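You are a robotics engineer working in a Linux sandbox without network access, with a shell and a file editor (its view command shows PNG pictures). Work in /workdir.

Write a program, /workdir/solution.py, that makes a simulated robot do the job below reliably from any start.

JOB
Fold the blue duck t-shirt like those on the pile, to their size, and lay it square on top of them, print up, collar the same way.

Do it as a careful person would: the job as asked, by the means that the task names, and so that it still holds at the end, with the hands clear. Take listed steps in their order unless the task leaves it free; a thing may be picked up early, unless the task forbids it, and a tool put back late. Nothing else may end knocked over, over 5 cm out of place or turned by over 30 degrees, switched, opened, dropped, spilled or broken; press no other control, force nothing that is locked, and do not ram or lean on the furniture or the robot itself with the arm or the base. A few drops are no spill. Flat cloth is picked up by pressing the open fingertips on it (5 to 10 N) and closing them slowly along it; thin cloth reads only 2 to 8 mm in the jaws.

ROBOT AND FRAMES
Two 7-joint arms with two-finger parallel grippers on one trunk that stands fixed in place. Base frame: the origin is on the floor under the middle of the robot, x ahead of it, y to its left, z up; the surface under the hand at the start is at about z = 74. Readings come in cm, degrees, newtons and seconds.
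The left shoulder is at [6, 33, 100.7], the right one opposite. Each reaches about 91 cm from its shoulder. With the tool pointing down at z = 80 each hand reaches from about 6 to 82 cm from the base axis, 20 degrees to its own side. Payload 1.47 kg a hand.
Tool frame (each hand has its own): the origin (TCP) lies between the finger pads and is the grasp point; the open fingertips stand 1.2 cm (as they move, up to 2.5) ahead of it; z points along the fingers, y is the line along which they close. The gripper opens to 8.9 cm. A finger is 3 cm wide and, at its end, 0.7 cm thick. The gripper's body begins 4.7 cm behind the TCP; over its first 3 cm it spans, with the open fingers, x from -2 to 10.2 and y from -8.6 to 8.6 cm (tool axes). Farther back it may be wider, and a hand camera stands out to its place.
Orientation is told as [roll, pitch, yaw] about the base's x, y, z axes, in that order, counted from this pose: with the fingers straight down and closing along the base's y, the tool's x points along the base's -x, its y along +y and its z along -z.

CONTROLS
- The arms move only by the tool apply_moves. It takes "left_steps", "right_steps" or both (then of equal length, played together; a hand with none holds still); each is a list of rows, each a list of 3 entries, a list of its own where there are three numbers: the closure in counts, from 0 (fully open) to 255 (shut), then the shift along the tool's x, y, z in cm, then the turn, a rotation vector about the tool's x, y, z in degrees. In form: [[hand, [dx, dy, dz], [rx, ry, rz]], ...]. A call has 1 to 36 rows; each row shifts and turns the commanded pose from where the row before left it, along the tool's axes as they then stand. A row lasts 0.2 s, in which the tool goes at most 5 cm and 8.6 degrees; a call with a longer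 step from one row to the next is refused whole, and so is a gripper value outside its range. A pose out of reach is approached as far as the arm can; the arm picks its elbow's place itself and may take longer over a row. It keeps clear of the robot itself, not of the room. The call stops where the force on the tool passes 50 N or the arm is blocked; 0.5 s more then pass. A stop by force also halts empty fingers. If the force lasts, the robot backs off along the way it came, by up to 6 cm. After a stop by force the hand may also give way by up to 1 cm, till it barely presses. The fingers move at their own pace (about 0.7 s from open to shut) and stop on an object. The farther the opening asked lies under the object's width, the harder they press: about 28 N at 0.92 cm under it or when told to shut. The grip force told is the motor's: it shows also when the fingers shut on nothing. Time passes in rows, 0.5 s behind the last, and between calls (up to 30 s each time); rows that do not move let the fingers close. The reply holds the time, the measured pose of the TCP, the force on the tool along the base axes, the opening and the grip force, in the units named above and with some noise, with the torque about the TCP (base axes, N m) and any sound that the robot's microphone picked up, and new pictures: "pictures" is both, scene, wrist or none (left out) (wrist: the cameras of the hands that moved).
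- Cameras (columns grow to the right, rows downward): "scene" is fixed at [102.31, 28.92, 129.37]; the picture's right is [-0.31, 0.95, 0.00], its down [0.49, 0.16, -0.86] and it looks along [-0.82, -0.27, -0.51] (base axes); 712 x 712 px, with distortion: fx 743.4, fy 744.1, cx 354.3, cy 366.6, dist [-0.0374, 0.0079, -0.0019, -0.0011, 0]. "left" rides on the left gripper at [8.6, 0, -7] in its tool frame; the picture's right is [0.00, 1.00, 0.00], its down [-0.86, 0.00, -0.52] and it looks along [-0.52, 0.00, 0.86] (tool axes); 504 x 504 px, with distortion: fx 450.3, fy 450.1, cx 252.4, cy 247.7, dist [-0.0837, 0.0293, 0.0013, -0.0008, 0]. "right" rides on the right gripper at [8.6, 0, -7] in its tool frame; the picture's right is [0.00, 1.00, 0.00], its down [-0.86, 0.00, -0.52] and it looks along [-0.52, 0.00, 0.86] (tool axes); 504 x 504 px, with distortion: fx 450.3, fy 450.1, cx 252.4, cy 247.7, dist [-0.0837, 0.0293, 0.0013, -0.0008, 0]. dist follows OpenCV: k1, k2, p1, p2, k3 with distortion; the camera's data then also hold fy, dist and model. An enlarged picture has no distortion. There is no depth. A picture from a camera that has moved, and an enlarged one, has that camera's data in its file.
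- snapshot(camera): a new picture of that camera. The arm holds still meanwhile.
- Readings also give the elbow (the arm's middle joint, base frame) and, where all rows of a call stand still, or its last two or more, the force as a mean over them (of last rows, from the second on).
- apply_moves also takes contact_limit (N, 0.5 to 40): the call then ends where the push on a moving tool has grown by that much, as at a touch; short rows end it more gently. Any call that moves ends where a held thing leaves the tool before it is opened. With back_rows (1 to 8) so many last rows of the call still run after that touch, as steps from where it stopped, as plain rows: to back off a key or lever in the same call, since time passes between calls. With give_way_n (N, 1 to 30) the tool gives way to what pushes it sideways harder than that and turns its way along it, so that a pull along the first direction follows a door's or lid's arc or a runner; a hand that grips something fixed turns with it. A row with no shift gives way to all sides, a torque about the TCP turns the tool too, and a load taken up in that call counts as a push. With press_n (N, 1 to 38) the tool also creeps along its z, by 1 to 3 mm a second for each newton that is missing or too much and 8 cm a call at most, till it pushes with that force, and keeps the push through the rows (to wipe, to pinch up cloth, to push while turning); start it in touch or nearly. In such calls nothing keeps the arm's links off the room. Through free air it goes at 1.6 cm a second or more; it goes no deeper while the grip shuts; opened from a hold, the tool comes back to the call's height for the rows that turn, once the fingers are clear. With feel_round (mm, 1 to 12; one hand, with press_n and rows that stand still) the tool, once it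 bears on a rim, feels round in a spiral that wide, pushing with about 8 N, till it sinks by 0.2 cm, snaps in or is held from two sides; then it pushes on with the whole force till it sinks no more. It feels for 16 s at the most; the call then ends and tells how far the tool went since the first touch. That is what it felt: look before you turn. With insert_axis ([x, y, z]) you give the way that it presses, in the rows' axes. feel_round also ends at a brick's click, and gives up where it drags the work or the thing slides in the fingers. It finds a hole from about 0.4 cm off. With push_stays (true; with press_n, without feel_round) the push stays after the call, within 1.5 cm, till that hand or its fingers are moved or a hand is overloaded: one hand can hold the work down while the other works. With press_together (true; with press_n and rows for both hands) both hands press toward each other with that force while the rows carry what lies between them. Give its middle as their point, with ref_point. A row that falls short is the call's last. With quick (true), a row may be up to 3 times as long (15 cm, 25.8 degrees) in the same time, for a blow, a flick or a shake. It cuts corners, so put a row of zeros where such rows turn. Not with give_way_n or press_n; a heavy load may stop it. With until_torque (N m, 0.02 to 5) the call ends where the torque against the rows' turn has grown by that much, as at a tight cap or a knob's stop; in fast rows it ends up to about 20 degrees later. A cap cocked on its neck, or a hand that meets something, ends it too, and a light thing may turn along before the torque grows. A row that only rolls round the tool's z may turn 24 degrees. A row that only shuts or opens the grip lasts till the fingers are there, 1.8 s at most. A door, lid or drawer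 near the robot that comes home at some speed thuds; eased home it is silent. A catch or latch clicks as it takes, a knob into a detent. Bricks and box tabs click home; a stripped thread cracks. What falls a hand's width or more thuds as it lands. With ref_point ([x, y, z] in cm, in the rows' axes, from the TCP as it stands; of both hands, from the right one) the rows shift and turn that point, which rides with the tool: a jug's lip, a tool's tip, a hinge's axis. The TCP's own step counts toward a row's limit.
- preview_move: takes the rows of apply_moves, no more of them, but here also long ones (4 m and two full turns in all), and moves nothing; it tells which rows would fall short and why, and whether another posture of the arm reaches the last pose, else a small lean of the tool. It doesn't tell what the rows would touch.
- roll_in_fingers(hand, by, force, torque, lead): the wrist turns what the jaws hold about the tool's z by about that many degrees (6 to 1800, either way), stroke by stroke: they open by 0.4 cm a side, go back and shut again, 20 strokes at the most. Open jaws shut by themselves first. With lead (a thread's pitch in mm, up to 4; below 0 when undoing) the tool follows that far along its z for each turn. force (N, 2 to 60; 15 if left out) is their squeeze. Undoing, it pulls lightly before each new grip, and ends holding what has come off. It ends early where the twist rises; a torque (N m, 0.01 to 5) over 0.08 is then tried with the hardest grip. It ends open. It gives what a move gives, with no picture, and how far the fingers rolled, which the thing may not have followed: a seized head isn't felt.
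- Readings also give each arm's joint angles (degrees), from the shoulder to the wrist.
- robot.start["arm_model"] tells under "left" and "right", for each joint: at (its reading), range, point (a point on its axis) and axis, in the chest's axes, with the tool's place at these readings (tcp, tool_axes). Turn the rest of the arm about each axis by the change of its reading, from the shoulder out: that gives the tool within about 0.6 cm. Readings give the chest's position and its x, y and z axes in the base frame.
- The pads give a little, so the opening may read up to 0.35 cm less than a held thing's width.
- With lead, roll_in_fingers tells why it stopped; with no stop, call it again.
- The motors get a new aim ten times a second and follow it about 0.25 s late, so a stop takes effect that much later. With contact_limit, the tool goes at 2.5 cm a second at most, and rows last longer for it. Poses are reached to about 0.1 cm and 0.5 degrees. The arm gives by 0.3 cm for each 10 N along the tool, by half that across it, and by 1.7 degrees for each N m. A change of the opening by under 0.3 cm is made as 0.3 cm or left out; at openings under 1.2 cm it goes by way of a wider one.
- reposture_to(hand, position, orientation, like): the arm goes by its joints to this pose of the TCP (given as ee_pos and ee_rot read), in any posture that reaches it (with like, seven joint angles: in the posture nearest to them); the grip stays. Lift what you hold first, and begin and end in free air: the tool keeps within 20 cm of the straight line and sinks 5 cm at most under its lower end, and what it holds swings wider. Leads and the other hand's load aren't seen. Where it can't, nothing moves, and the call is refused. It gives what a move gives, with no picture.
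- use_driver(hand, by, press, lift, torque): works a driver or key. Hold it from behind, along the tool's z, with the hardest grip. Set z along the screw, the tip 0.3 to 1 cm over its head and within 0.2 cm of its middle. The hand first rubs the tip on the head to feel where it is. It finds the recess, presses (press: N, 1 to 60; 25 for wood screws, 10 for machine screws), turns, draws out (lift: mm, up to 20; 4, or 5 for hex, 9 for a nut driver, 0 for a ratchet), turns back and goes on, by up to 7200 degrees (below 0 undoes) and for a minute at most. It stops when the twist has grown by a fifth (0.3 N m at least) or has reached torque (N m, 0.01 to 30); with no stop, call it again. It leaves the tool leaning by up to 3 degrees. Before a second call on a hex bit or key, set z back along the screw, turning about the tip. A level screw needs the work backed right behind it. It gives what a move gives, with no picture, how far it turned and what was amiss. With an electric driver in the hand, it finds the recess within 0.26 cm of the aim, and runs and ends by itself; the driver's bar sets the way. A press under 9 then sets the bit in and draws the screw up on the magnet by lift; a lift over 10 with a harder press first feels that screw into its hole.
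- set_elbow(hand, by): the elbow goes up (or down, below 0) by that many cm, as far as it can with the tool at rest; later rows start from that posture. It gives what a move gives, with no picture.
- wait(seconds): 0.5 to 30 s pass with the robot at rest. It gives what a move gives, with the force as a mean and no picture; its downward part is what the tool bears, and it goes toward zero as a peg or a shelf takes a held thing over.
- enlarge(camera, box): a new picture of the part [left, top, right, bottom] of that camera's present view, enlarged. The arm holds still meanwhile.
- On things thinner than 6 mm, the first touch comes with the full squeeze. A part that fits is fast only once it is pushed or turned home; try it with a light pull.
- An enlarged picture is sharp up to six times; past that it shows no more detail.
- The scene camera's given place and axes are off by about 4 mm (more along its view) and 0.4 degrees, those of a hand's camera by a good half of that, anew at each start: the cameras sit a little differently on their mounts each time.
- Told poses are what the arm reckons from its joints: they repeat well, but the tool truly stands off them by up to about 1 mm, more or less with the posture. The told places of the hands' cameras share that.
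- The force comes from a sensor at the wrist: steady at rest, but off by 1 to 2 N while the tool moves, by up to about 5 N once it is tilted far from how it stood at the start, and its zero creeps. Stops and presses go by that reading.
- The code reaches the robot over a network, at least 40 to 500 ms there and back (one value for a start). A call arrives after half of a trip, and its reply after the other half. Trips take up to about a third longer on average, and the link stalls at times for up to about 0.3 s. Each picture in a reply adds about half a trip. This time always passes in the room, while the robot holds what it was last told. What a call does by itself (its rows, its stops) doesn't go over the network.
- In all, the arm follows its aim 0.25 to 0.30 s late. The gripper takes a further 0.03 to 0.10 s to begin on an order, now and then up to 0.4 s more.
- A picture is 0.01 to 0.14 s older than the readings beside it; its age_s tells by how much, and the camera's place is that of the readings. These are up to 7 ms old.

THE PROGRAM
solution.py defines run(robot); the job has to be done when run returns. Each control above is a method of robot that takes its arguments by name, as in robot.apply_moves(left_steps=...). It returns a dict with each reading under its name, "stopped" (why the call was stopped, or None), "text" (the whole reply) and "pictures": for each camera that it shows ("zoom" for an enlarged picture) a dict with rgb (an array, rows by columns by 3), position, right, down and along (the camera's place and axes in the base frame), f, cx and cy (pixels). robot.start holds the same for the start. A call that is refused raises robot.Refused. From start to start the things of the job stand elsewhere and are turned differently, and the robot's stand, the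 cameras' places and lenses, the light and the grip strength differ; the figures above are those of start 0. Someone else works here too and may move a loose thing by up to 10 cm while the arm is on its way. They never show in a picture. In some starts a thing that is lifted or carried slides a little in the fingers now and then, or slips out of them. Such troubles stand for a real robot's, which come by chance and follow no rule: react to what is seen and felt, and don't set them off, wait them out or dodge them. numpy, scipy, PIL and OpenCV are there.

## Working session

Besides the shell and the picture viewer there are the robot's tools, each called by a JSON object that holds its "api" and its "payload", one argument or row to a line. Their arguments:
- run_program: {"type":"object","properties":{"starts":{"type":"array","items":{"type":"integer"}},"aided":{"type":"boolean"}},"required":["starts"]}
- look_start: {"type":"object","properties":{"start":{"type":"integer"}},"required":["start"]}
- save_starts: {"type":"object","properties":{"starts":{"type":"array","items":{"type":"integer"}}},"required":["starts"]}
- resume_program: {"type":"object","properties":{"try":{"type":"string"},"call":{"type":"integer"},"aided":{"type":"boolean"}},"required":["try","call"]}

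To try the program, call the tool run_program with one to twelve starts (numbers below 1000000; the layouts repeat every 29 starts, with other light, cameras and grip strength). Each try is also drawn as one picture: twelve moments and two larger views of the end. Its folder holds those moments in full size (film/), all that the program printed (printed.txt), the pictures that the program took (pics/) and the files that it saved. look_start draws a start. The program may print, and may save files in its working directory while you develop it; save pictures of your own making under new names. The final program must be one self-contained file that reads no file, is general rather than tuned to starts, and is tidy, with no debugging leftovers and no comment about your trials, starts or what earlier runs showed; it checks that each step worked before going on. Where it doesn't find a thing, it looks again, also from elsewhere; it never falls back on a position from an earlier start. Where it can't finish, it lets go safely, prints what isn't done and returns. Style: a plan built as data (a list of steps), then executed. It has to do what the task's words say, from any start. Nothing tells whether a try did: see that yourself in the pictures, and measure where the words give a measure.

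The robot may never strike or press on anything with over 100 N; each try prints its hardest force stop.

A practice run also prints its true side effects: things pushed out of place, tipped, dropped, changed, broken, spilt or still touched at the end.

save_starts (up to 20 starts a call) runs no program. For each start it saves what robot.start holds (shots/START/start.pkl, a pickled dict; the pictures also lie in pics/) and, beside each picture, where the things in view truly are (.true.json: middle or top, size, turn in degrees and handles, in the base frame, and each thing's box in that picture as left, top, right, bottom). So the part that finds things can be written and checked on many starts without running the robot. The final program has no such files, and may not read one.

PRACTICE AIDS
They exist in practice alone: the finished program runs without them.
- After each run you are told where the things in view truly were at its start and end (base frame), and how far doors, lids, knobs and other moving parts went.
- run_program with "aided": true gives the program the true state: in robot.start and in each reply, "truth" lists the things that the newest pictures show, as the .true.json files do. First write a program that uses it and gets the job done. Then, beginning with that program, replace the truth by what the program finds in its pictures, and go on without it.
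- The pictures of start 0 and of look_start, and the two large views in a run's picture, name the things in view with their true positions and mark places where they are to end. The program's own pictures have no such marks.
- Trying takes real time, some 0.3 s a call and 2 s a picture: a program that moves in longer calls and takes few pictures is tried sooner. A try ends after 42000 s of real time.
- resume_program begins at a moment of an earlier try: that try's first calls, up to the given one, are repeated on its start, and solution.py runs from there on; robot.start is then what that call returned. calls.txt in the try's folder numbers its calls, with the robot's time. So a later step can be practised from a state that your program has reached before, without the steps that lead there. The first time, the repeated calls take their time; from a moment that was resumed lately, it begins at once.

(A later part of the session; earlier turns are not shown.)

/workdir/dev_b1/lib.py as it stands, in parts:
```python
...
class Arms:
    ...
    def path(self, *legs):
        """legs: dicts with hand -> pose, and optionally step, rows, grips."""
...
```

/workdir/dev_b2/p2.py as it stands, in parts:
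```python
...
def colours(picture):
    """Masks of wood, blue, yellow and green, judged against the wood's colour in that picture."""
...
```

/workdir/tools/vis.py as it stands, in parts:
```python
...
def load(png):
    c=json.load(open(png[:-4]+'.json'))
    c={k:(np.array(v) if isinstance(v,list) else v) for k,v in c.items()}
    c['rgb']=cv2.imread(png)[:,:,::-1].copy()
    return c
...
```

View /workdir/tmp/st.png

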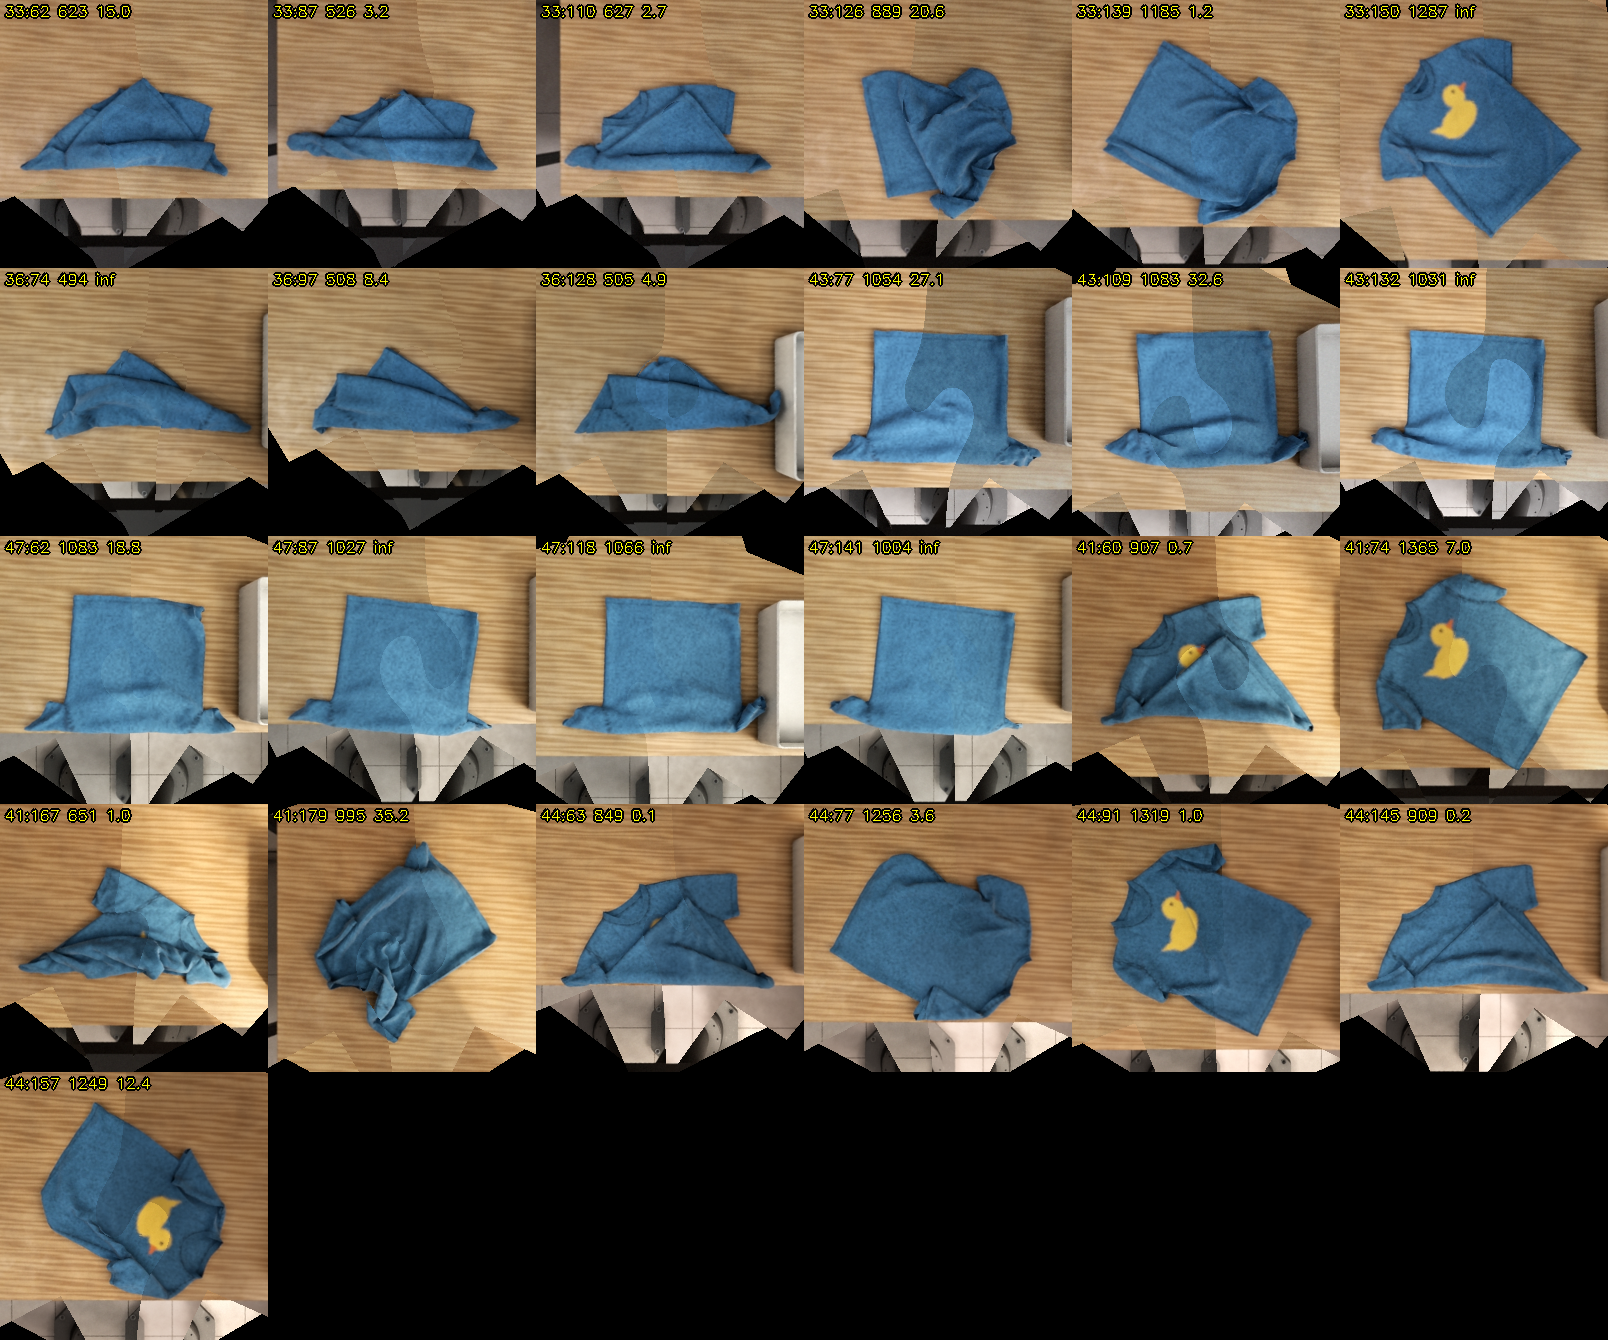

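```bash
cd /workdir; for r in runs/018_* runs/019_*; do grep -h "^box\|^choose fold_sides\|^stacked" $r/log.txt | sed "s#^#${r:5} #" | cut -c1-170; done; ls runs/019_start41/pics | tr '\n' ' ' | sed 's/[0-9]*_[a-z]*.json//g'
```

```text
018_start0 choose fold_sides 144 120 cost 1.9 strain 1.3 {4: 0.6, 10: 0.7} 1 left 85 [56.3, 0.9]
018_start0 box [57.5, 1.0] 84.0 42.5 15.5 bulge 1.3 fill 1.0 notch 0.2 [21.2, 0.4] duck [7.3, -0.6]
018_start0 box [55.8, 6.7] 84.1 21.8 18.1 bulge 1.4 fill 0.9 notch 0.2 [10.9, 0.3] duck [-3.9, -0.5]
018_start0 box [53.6, -73.0] -0.8 21.6 17.3 bulge 0.9 fill 0.9 notch 1.6 [10.7, 0.3] duck [-4.7, 0.6]
018_start0 stacked False [-0.4, 0.5] -2.4
018_start10 choose fold_sides 144 120 cost 8.3 strain 1.8 {4: 0.5, 8: 1.0} 1 left 85 [57.6, -1.3]
018_start10 box [58.0, -0.9] 84.7 43.1 16.4 bulge 1.1 fill 1.0 notch 0.4 [21.7, -0.6] duck [7.1, -1.0]
018_start10 box [56.9, 7.0] 83.7 22.1 17.9 bulge 1.1 fill 1.0 notch 0.0 [11.1, -0.6] duck [-0.7, -1.2]
018_start10 box [56.9, 7.0] 83.7 22.1 17.9 bulge 1.1 fill 1.0 notch 0.0 [11.1, -0.6] duck [-0.7, -1.2]
018_start11 choose fold_sides 144 120 cost 2.0 strain 1.6 {4: 0.8, 10: 0.8} 1 left 85 [55.9, 3.3]
018_start11 box [56.8, 3.5] 85.6 42.8 16.2 bulge 0.7 fill 1.0 notch 0.7 [21.2, -0.2] duck [7.4, -0.2]
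018_start11 box [54.4, 9.2] 86.9 22.7 17.5 bulge 0.4 fill 0.9 notch 0.4 [11.4, -1.3] duck [-3.5, -0.7]
018_start11 box [54.6, -83.9] -0.8 22.1 16.9 bulge 0.6 fill 1.0 notch 0.3 [11.1, -1.7] duck [-3.3, -0.3]
018_start11 stacked True [0.6, -0.5] -2.4
018_start13 choose fold_sides 144 120 cost 3.1 strain 1.7 {4: 0.6, 10: 1.2} 1 left 85 [57.1, 0.4]
018_start13 box [58.2, 0.3] 85.1 43.6 16.0 bulge 0.6 fill 1.0 notch 0.1 [21.8, 0.5] duck [7.5, -0.1]
018_start13 box [56.0, 6.0] 83.4 22.5 18.1 bulge 0.6 fill 0.9 notch 0.1 [11.1, -0.4] duck [-1.8, -2.6]
018_start13 box [56.0, 6.0] 83.4 22.5 18.1 bulge 0.6 fill 0.9 notch 0.1 [11.1, -0.4] duck [-1.8, -2.6]
018_start2 choose fold_sides 144 120 cost 3.2 strain 1.5 {4: 0.7, 10: 0.9} 1 left 85 [57.2, 2.2]
018_start2 box [58.2, 2.6] 84.9 42.3 15.7 bulge 1.8 fill 1.0 notch 0.4 [21.0, 0.3] duck [7.0, -1.2]
018_start2 box [58.2, 2.6] 84.9 42.3 15.7 bulge 1.8 fill 1.0 notch 0.4 [21.0, 0.3] duck [7.0, -1.2]
018_start2 box [64.6, -83.9] 4.1 22.2 15.8 bulge 0.6 fill 0.9 notch 8.8 [10.9, 1.2] duck [-4.3, -0.8]
018_start2 stacked True [0.9, -0.0] 2.2
018_start20 choose fold_sides 216 120 cost 5.2 strain 0.0 {} -1 left 39 [48.8, 11.5]
018_start20 box [48.4, 12.6] 38.7 42.4 16.2 bulge 0.6 fill 1.0 notch 1.1 [21.1, -0.1] duck [7.2, -0.1]
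018_start20 box [58.2, 7.6] 10.6 23.1 17.6 bulge 0.6 fill 0.9 notch 2.2 [11.0, 0.0] duck [-4.2, -0.3]
018_start20 box [41.7, -62.6] 0.9 22.5 17.2 bulge 0.9 fill 0.9 notch 2.8 [11.0, -1.6] duck [-4.3, -0.4]
018_start20 stacked False [-2.1, 0.6] -1.1
018_start3 choose fold_sides 144 120 cost 7.8 strain 1.3 {4: 0.3, 10: 0.5, 11: 0.4} 1 left 85 [56.8, -4.9]
018_start3 box [57.8, -4.6] 85.7 43.3 16.4 bulge 0.8 fill 1.0 notch 0.3 [21.8, 0.6] duck [7.2, -0.3]
018_start3 box [52.1, 4.1] 87.9 22.1 18.7 bulge 1.0 fill 1.0 notch 0.1 [11.1, -0.8] duck [-2.7, -0.6]
018_start3 box [52.1, 4.1] 87.9 22.1 18.7 bulge 1.0 fill 1.0 notch 0.1 [11.1, -0.8] duck [-2.7, -0.6]
018_start6 choose fold_sides 144 120 cost 4.7 strain 1.9 {4: 0.8, 10: 1.1} 1 left 85 [56.0, 4.1]
018_start6 box [56.4, 3.8] 85.5 42.3 16.2 bulge 0.3 fill 1.0 notch 13.2 [15.1, 8.3] duck [8.2, -1.3]
019_start38 choose fold_sides 144 120 cost 2.1 strain 1.2 {4: 0.6, 10: 0.6} 1 left 85 [56.5, 1.6]
019_start38 box [57.6, 2.4] 88.1 42.7 16.0 bulge 0.8 fill 1.0 notch 0.2 [21.3, -0.2] duck [7.2, -0.6]
019_start38 box [55.2, 10.0] 87.3 22.8 18.2 bulge 0.6 fill 0.9 notch 0.0 [11.3, -0.1] duck [-3.5, -0.5]
019_start38 box [54.8, -78.7] 0.9 21.9 17.2 bulge 0.5 fill 0.9 notch 2.3 [10.7, -0.9] duck [-3.7, -0.5]
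019_start38 stacked [0.6, -0.0] -1.0 [[0.2, 0.3], [0.5, 0.0], [0.7, -0.0], [1.0, -0.3]]
019_start41 choose fold_sides 144 120 cost 2.1 strain 0.0 {} -1 left 85 [58.0, -0.0]
019_start41 box [57.1, 0.9] 85.0 43.4 16.0 bulge 0.3 fill 1.0 notch 2.7 [21.8, 0.1] duck [7.2, -0.1]
019_start41 box [56.8, 5.5] 85.4 23.0 17.1 bulge 0.6 fill 0.9 notch 1.0 [11.3, 0.6] duck [-3.9, -0.5]
019_start41 box [44.9, -83.7] 0.6 22.5 16.8 bulge 0.5 fill 0.9 notch 2.1 [11.0, 0.0] duck [-4.0, -2.1]
019_start41 box [44.9, -83.7] 0.6 22.5 16.8 bulge 0.5 fill 0.9 notch 2.1 [11.0, 0.0] duck [-4.0, -2.1]
019_start41 box [44.9, -83.7] 0.6 22.5 16.8 bulge 0.5 fill 0.9 notch 2.1 [11.0, 0.0] duck [-4.0, -2.1]
019_start44 choose fold_sides 144 120 cost 1.3 strain 2.1 {4: 0.9, 10: 1.2} 1 left 85 [54.9, 5.0]
019_start44 box [56.1, 5.0] 85.8 42.7 15.1 bulge 2.6 fill 1.0 notch 0.2 [21.3, -0.6] duck [6.8, -1.9]
019_start46 choose fold_sides 144 120 cost 1.6 strain 0.0 {} 1 left 39 [46.1, 13.6]
019_start46 box [46.4, 13.4] 39.5 43.0 16.0 bulge 1.3 fill 1.0 notch 0.0 [21.6, -0.4] duck [6.9, -1.2]
019_start46 box [58.7, 8.6] 8.9 21.5 17.0 bulge 0.7 fill 1.0 notch 19.1 [-4.6, -8.2] duck [-3.1, -1.4]
019_start46 box [58.7, 8.6] 8.9 21.5 17.0 bulge 0.7 fill 1.0 notch 19.1 [-4.6, -8.2] duck [-3.1, -1.4]
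019_start50 choose fold_sides 144 120 cost 2.1 strain 1.1 {4: 0.6, 10: 0.5} 1 left 85 [56.6, 1.6]
019_start50 box [57.5, 1.6] 84.2 42.8 15.8 bulge 1.4 fill 1.0 notch 0.4 [21.5, 0.4] duck [7.6, -0.6]
019_start50 box [55.5, 7.8] 86.1 22.3 18.3 bulge 0.8 fill 0.9 notch 0.3 [10.9, -0.9] duck [-3.5, -1.0]
019_start50 box [53.4, -73.4] -2.7 20.5 16.2 bulge 1.2 fill 1.0 notch 4.9 [10.3, -0.6] duck [-4.4, -0.7]
019_start50 stacked [-0.5, -0.3] -4.2 [[-0.7, 1.2], [0.5, -0.2], [-1.6, -0.3], [-0.4, -1.7]]
019_start51 choose fold_sides 144 120 cost 2.2 strain 0.1 {} -1 left 85 [59.5, 0.5]
019_start51 box [58.4, 0.9] 85.6 42.9 16.2 bulge 0.2 fill 1.0 notch 0.3 [21.5, -0.3] duck [7.4, -0.4]
019_start51 box [57.8, 5.5] 86.2 22.7 18.3 bulge 1.2 fill 1.0 notch 0.1 [11.5, -0.4] duck [-3.5, -1.0]
019_start51 box [43.1, -82.6] 2.2 21.5 18.1 bulge 0.8 fill 0.9 notch 5.0 [10.5, -2.7] duck [-3.1, -1.0]
019_start51 box [43.1, -82.6] 2.2 21.5 18.1 bulge 0.8 fill 0.9 notch 5.0 [10.5, -2.7] duck [-3.1, -1.0]
019_start51 box [43.1, -82.6] 2.2 21.5 18.1 bulge 0.8 fill 0.9 notch 5.0 [10.5, -2.7] duck [-3.1, -1.0]
019_start51 choose fold_sides 144 120 cost 3.0 strain 0.8 {4: 0.8} 1 left 85 [56.5, 3.5]
019_start51 box [57.1, 4.3] 85.4 42.6 16.1 bulge 1.3 fill 1.0 notch 0.3 [21.0, -0.4] duck [7.0, -1.2]
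019_start51 box [58.8, 5.6] 82.6 21.9 18.1 bulge 1.1 fill 0.9 notch 0.7 [10.7, 0.1] duck [-3.6, -1.0]
019_start51 box [44.7, -82.9] 4.9 20.6 17.7 bulge 0.9 fill 1.0 notch 0.9 [10.0, -0.3] duck [-3.3, -0.7]
019_start51 stacked [1.1, 0.3] 2.9 [[1.8, -0.4], [1.0, -0.1], [1.3, 0.6], [0.4, 1.0]]
019_start56 choose fold_sides 144 120 cost 6.4 strain 0.1 {} -1 left 85 [59.4, 0.2]
019_start56 box [59.1, -0.1] 85.4 43.2 15.7 bulge 1.6 fill 1.0 notch 0.4 [21.7, 0.3] duck [7.4, 0.4]
019_start56 box [58.4, 6.0] 84.3 22.0 17.6 bulge 1.1 fill 0.9 notch 0.1 [11.0, 0.8] duck [-3.3, 0.5]
019_start56 box [39.9, -88.9] 0.4 21.3 16.9 bulge 0.9 fill 1.0 notch 0.9 [10.7, 0.8] duck [-3.0, 0.5]
019_start56 stacked [0.9, 0.0] -1.4 [[0.7, 0.7], [1.1, -0.1], [0.7, 0.1], [1.1, -0.6]]
019_start57 choose fold_sides 72 0 cost 13.7 strain 6.2 {12: 6.1} -1 right -32 [55.4, 1.9]
019_start57 box [55.8, 2.7] -32.4 43.1 16.1 bulge 0.9 fill 1.0 notch 0.1 [21.7, 0.1] duck [7.0, -0.2]
019_start57 box [59.1, 6.0] 7.7 22.3 17.8 bulge 0.4 fill 1.0 notch 5.9 [11.1, 0.9] duck [-3.2, -0.2]
019_start57 box [43.8, -63.6] -2.1 22.0 17.0 bulge 0.6 fill 1.0 notch 1.5 [11.1, 0.2] duck [-3.7, -0.2]
019_start57 stacked [0.1, -0.3] -4.0 [[-0.8, 0.8], [0.4, 0.3], [-0.1, -0.8], [1.1, -1.3]]
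 000_left.png  000_right.png  000_scene.png  004_left.png  005_right.png  007_right.png  009_right.png  012_right.png  016_left.png  017_right.png  030_right.png  035_right.png  041_left.png  041_right.png  049_left.png  049_right.png  060_left.png  061_right.png  068_scene.png  074_left.png  075_right.png  082_scene.png  088_left.png  089_right.png  096_scene.png  102_left.png  103_right.png  106_right.png  108_right.png  111_right.png  116_scene.png  121_right.png  122_zoom.png  125_right.png  129_right.png  133_right.png  139_left.png  139_right.png  145_left.png  145_right.png  151_left.png  151_right.png  158_left.png  158_right.png  167_left.png  168_right.png  174_scene.png  179_left.png  180_right.png 
```

```bash
cd /workdir; cat > tmp/ov.py <<'E'
import sys; sys.path[:0]=['/workdir/tools','/workdir']
import vis,numpy as np,cv2,solution as S
ims=[]
for f in ['019_start41/pics/121_right.png','019_start41/pics/111_right.png','019_start41/pics/012_right.png']:
    p=vis.load('runs/'+f); m=S.colours(p)
    o=np.zeros_like(p['rgb']); o[m['wood']]=(90,60,30); o[m['blue']]=(0,0,255); o[m['yellow']]=(255,255,0); o[m['green']]=(0,255,0)
    ims.append(np.vstack([p['rgb'],o]))
cv2.imwrite('tmp/ov.png',np.hstack(ims)[:,:,::-1])
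p=vis.load('runs/019_start41/pics/121_right.png')
for y in range(190,290,10): print([tuple(int(v) for v in p['rgb'][y,x]) for x in range(210,300,15)])
E
python tmp/ov.py
```

```text
[(64, 98, 118), (102, 146, 165), (103, 145, 165), (95, 127, 141), (71, 85, 95), (171, 109, 83)]
[(75, 112, 132), (60, 95, 117), (145, 164, 169), (237, 203, 105), (227, 167, 78), (133, 90, 77)]
[(96, 132, 149), (73, 110, 129), (205, 187, 147), (229, 194, 95), (239, 205, 99), (148, 107, 54)]
[(74, 106, 123), (110, 151, 170), (196, 171, 125), (241, 225, 153), (236, 204, 101), (213, 169, 68)]
[(84, 126, 145), (102, 146, 164), (135, 147, 148), (239, 229, 170), (240, 216, 121), (233, 196, 86)]
[(91, 134, 153), (91, 130, 150), (96, 135, 155), (234, 214, 161), (239, 222, 143), (241, 212, 107)]
[(94, 138, 157), (93, 137, 157), (94, 136, 155), (115, 149, 167), (241, 226, 152), (239, 219, 132)]
[(91, 134, 155), (88, 128, 148), (98, 144, 162), (161, 165, 162), (243, 227, 146), (240, 225, 145)]
[(82, 122, 145), (85, 124, 147), (88, 130, 149), (227, 198, 121), (241, 221, 132), (238, 224, 141)]
[(90, 133, 153), (93, 134, 155), (73, 107, 126), (233, 202, 100), (237, 212, 110), (240, 218, 127)]
```

View /workdir/tmp/ov.png

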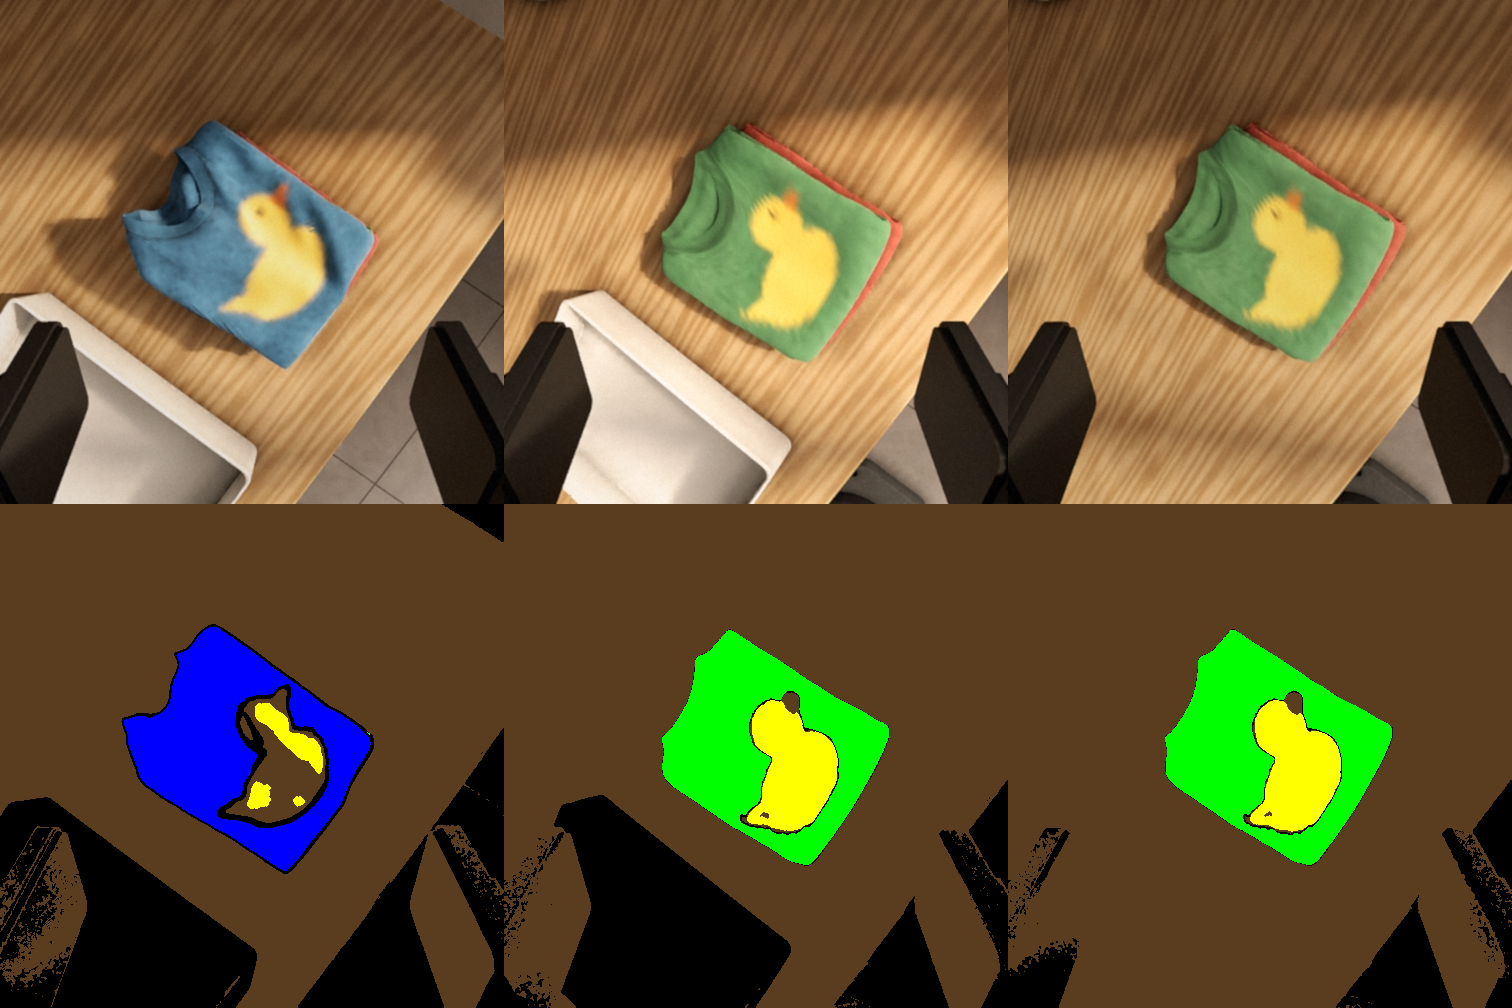

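```bash
cd /workdir; grep -n -B22 -A3 "SETBACK" runs/019_start56/log.txt | cut -c1-260; cat tools/flow.py | head -120
```

```text
50-  settle t=97.4 real=3504  L [44.1 10.0 124.0] Fz-0 o=5.38 j[ 25 -32   0 120  18  53 -12] R [36.0 -31.0 96.5] Fz0 o=5.44 j[-50 -49  43 146  32  76  63]
51-  settle t=99.7 real=3513  L [44.0 10.0 124.0] Fz-0 o=5.38 j[ 25 -32   0 120  18  53 -12] R [44.1 -20.0 124.0] Fz0 o=5.44 j[ 15 -38  -4 122  18  59 -11]
52-   t=101.0 real=3516  L [44.0 10.1 124.0] Fz-0 o=8.83 j[ 25 -32   0 120  18  53 -12] R [43.9 -20.0 123.9] Fz-0 o=8.9 j[ 15 -39  -3 123  18  59 -11]
53-look [46.4, -5.3] area 869 duck 0 True
54-neck 0.1 [56.1, 6.0] 37.3
55-STEP lay it flat, print up t 101.0 real 3519
56-shoulders [47.6, 13.0] [60.2, -4.2] (np.float64(58.377383259338245), np.float64(6.0)) (np.float64(11.171488597100463), np.float64(6.0)) span 19.2 sure False print False
57-choose spread 576 240 cost 9.8 strain 1.4 {14: 1.4} 1 23.9 180 [42.4, -19.8] (0, 0)
58-  settle t=104.0 real=3527  L [46.1 17.5 96.5] Fz-0 o=8.83 j[ 18  -7   3 126   0  62 -11] R [43.9 -20.0 123.9] Fz-0 o=8.9 j[ 15 -39  -3 123  18  59 -11]
59-  settle t=107.1 real=3536  L [46.1 17.5 96.5] Fz0 o=8.83 j[ 18  -7   3 126   0  62 -11] R [48.4 -15.1 96.5] Fz-0 o=8.9 j[ 20  -2   3 119   0  62 101]
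60-   t=110.3 real=3590  L [46.3 10.8 76.7] Fz3 o=0.29 j[ 23  18   6 131  -3  30   0] R [57.7 -4.8 76.8] Fz3 o=0.32 j[ 27  38   2  99  -2  44 109]
61-   t=113.4 real=3684  L [54.6 21.6 114.9] Fz-0 o=0.29 j[  7  -7   4 100   6  72 -21] R [70.7 10.3 114.2] Fz-0 o=0.32 j[20 36 18 60  8 43 57]
62-   t=117.4 real=3841  L [30.6 -19.7 79.1] Fz0 o=2.94 j[ 54  43  27  92 -51  68  74] R [48.1 -30.3 81.9] Fz0 o=3.01 j[-26  11  18 134  36  48  -5]
63-     left hand out of reach, approached as far as the arm can: row 16 (row 16: the arm would meet the other arm; short by 2.8 cm and 0.0 degrees)
64-   t=118.3 real=3844  L [30.6 -19.7 79.4] Fz-0 o=2.94 j[ 54  42  27  92 -51  68  74] R [48.1 -30.4 83.8] Fz-0 o=3.01 j[-27   8  18 133  35  51  -4]
65-     left hand out of reach, approached as far as the arm can: row 1 (row 1: the arm would meet the other arm; short by 3.0 cm and 0.0 degrees)
66-   t=119.1 real=3847  L [30.6 -19.7 79.5] Fz-0 o=2.94 j[ 54  42  27  92 -51  68  74] R [48.0 -30.5 84.7] Fz0 o=3.01 j[-27   7  18 133  34  53  -3]
67-     left hand out of reach, approached as far as the arm can: row 1 (row 1: the arm would meet the other arm; short by 3.0 cm and 0.0 degrees)
68-   t=120.0 real=3850  L [30.6 -19.7 79.7] Fz-0 o=2.94 j[ 54  42  27  92 -51  68  74] R [48.0 -30.6 85.2] Fz-0 o=3.01 j[-27   6  18 132  34  54  -3]
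69-     left hand out of reach, approached as far as the arm can: row 1 (row 1: the arm would meet the other arm; short by 2.9 cm and 0.0 degrees)
70-   t=120.8 real=3854  L [30.6 -19.7 79.7] Fz-0 o=2.94 j[ 54  42  27  92 -51  68  74] R [48.0 -30.5 85.4] Fz-0 o=3.01 j[-27   6  18 132  34  54  -3]
71-     left hand out of reach, approached as far as the arm can: row 1 (row 1: the arm would meet the other arm; short by 3.0 cm and 0.0 degrees)
72:SETBACK a move was out of reach
73-   t=122.1 real=3858  L [30.6 -19.7 79.7] Fz-0 o=4.96 j[ 54  42  27  92 -51  68  74] R [48.0 -30.5 85.4] Fz-0 o=4.99 j[-27   6  18 132  34  54  -3]
74-   t=123.4 real=3862  L [30.6 -19.7 79.9] Fz0 o=4.96 j[ 54  42  27  92 -51  69  74] R [48.0 -30.6 87.4] Fz-0 o=4.99 j[-27   4  17 132  34  57  -1]
75-     left hand out of reach, approached as far as the arm can: row 3 (row 3: the arm would meet the other arm; short by 1.7 cm and 0.0 degrees)
"""Dry run of the whole plan with made-up outlines. usage: flow.py F L [variant] [up|down|sure] [-v] [-m] [-r(edo)]"""
import sys,pickle,time,numpy as np,io
sys.path[:0]=['/workdir/tools','/workdir']
import mock, solution as S
K=pickle.load(open('/workdir/tmp/cloths.pkl','rb'))
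def moved(c,frm,a0,to,a1,duck=True):
    R=S.frame(a0).T@S.frame(a1); f=lambda p:(p-frm)@R+to
    m=f(c[1]); return S.Cloth(f(c[0]),m,c[2],m+np.zeros((4000 if duck else 0,2)),True)
S.Job.collar_in_middle=lambda s:True
def rect(m,a,l,w,duck=True):
    t=np.linspace(-.5,.5,int(l*4),endpoint=False); u=np.linspace(-.5,.5,int(w*4),endpoint=False)
    P=np.concatenate([np.stack([t*l,-w/2+0*t],1),np.stack([l/2+0*u,u*w],1),np.stack([-t*l,w/2+0*t],1),np.stack([-l/2+0*u,-u*w],1)])
    return S.Cloth(m+P@S.frame(a),np.array(m,float),l*w*.96,m-4*S.towards(a)+np.zeros((4000 if duck else 0,2)),True)
def flow(F,L,variant=1,face='up',verbose=False,mirror=False,redo=None):
    m=mock.Mock(0,render=False); out=[]; W=dict(kind='heap',tray=np.array([F+22.,L-35,-75]),up=face!='down',n=0,redo=redo)
    S.log=lambda *a: out.append(' '.join(str(np.round(x,1).tolist() if isinstance(x,(np.ndarray,float)) else x) for x in a))
    job=S.Job(m); job.variant=variant
    def cloth(pics,middle,z,colour='blue',**k):
        if colour=='green': return rect(np.array([F+21.,L-116]),2,21.3,17.3)
        k=W['kind']
        if k=='heap': return rect(W['tray'][:2],0,20,20)
        if k=='lump': return rect(W['at'],20,22,16)
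        if k=='rope':
            h=W['hand']; p=job.arms.aim[h][:2]; n=W['len']
            return rect(p-[0,S.SIDE[h]*n/2],90,n,3)
        if k=='diag':
            c=moved(K['008_start1/pics/024'],np.array([54.,-3]),0,W['at'],0,face=='sure')
            if mirror: f=lambda p:p*[1,-1]+[0,2*W['at'][1]]; c=c._replace(outline=f(c.outline)[::-1],middle=f(c.middle))
            return c
        if k=='flat': return moved(K['009_start1/pics/053'],np.array([56.,-.6]),184,W['at'],job.heading,W['up'])
        if k=='strip': return rect(W['at'],job.heading,42.5,16.3)
        return rect(W['at'],job.heading,21.5,16.3)
    S.find_cloth=cloth; S.find_tray=lambda *a:W['tray'].copy(); S.find_edges=lambda *a:(float(F),float(L)); S.find_height=lambda *a:77.7
    pics=job.pictures
    def pictures(place,h):
        fr=sys._getframe(1)
        if fr.f_code.co_name=='slide_tray' and 'end' in fr.f_locals: W['tray']=np.array(fr.f_locals['goal'],float)
        return pics(place,h)
    job.pictures=pictures
    rope=job.lay_rope
    W['lens']=[22,37,42.5] if mirror else [22,42.5]
    def lay_rope(h,*a): W.update(kind='rope',hand=h,len=W['lens'].pop(0) if W['lens'] else 42.5); return rope(h,*a)
    job.lay_rope=lay_rope
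    ch=job.arms.choose
    def choose(o,b,f):
        r=ch(o,b,f)
        if 'spread' in b.__qualname__ and r[2]: W['up']=not W['up']
        return r
    job.arms.choose=choose
    look=job.look
    def look2(*a):
        name=sys._getframe(1).f_code.co_name
        k={'lay_across':'diag','spread':'flat','fold_sides':'strip','fold_half':'packet','stack':'packet'}.get(name)
        if name=='grab' and W['kind']=='rope': k='lump'
        if k=='diag': W['up']=face!='down'
        if k: W.update(kind=k,at=job.place.copy())
        return look(*a)
    job.look=look2
    t=time.time(); i=0; n=0
    while i<len(S.PLAN) and n<22:
        j=S.attempt(job,i); n+=1
        if W['redo'] is not None and i==W['redo'][0] and j>i:
            j=W['redo'][1]; W['redo']=None; W['lens']=[8,24,42.5] if i>3 else []; out.append('SETBACK (made up)')
        i=j
    keep=out
    if not verbose:
        keep=[];step=''
        for l in out:
            if l.startswith('STEP'): step=l[5:20]
            elif l.startswith(('choose','SETBACK','grab')): keep.append('  '+l)
            elif 'WARN' in l: keep.append(f'     {step}: {l.strip()}')
    return f'== F={F} L={L} v{variant} {face} mirror={mirror} steps={n} done={i==len(S.PLAN)} sim={m.t:.0f} cpu={time.time()-t:.0f}\n'+'\n'.join(l[:200] for l in keep)
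if __name__=='__main__':
    a=[x for x in sys.argv[1:] if x[0]!='-']
    print(flow(int(a[0]),int(a[1]),int(a[2]) if len(a)>2 else 1,a[3] if len(a)>3 else 'up','-v' in sys.argv,'-m' in sys.argv,eval(a[4]) if len(a)>4 else None))
```

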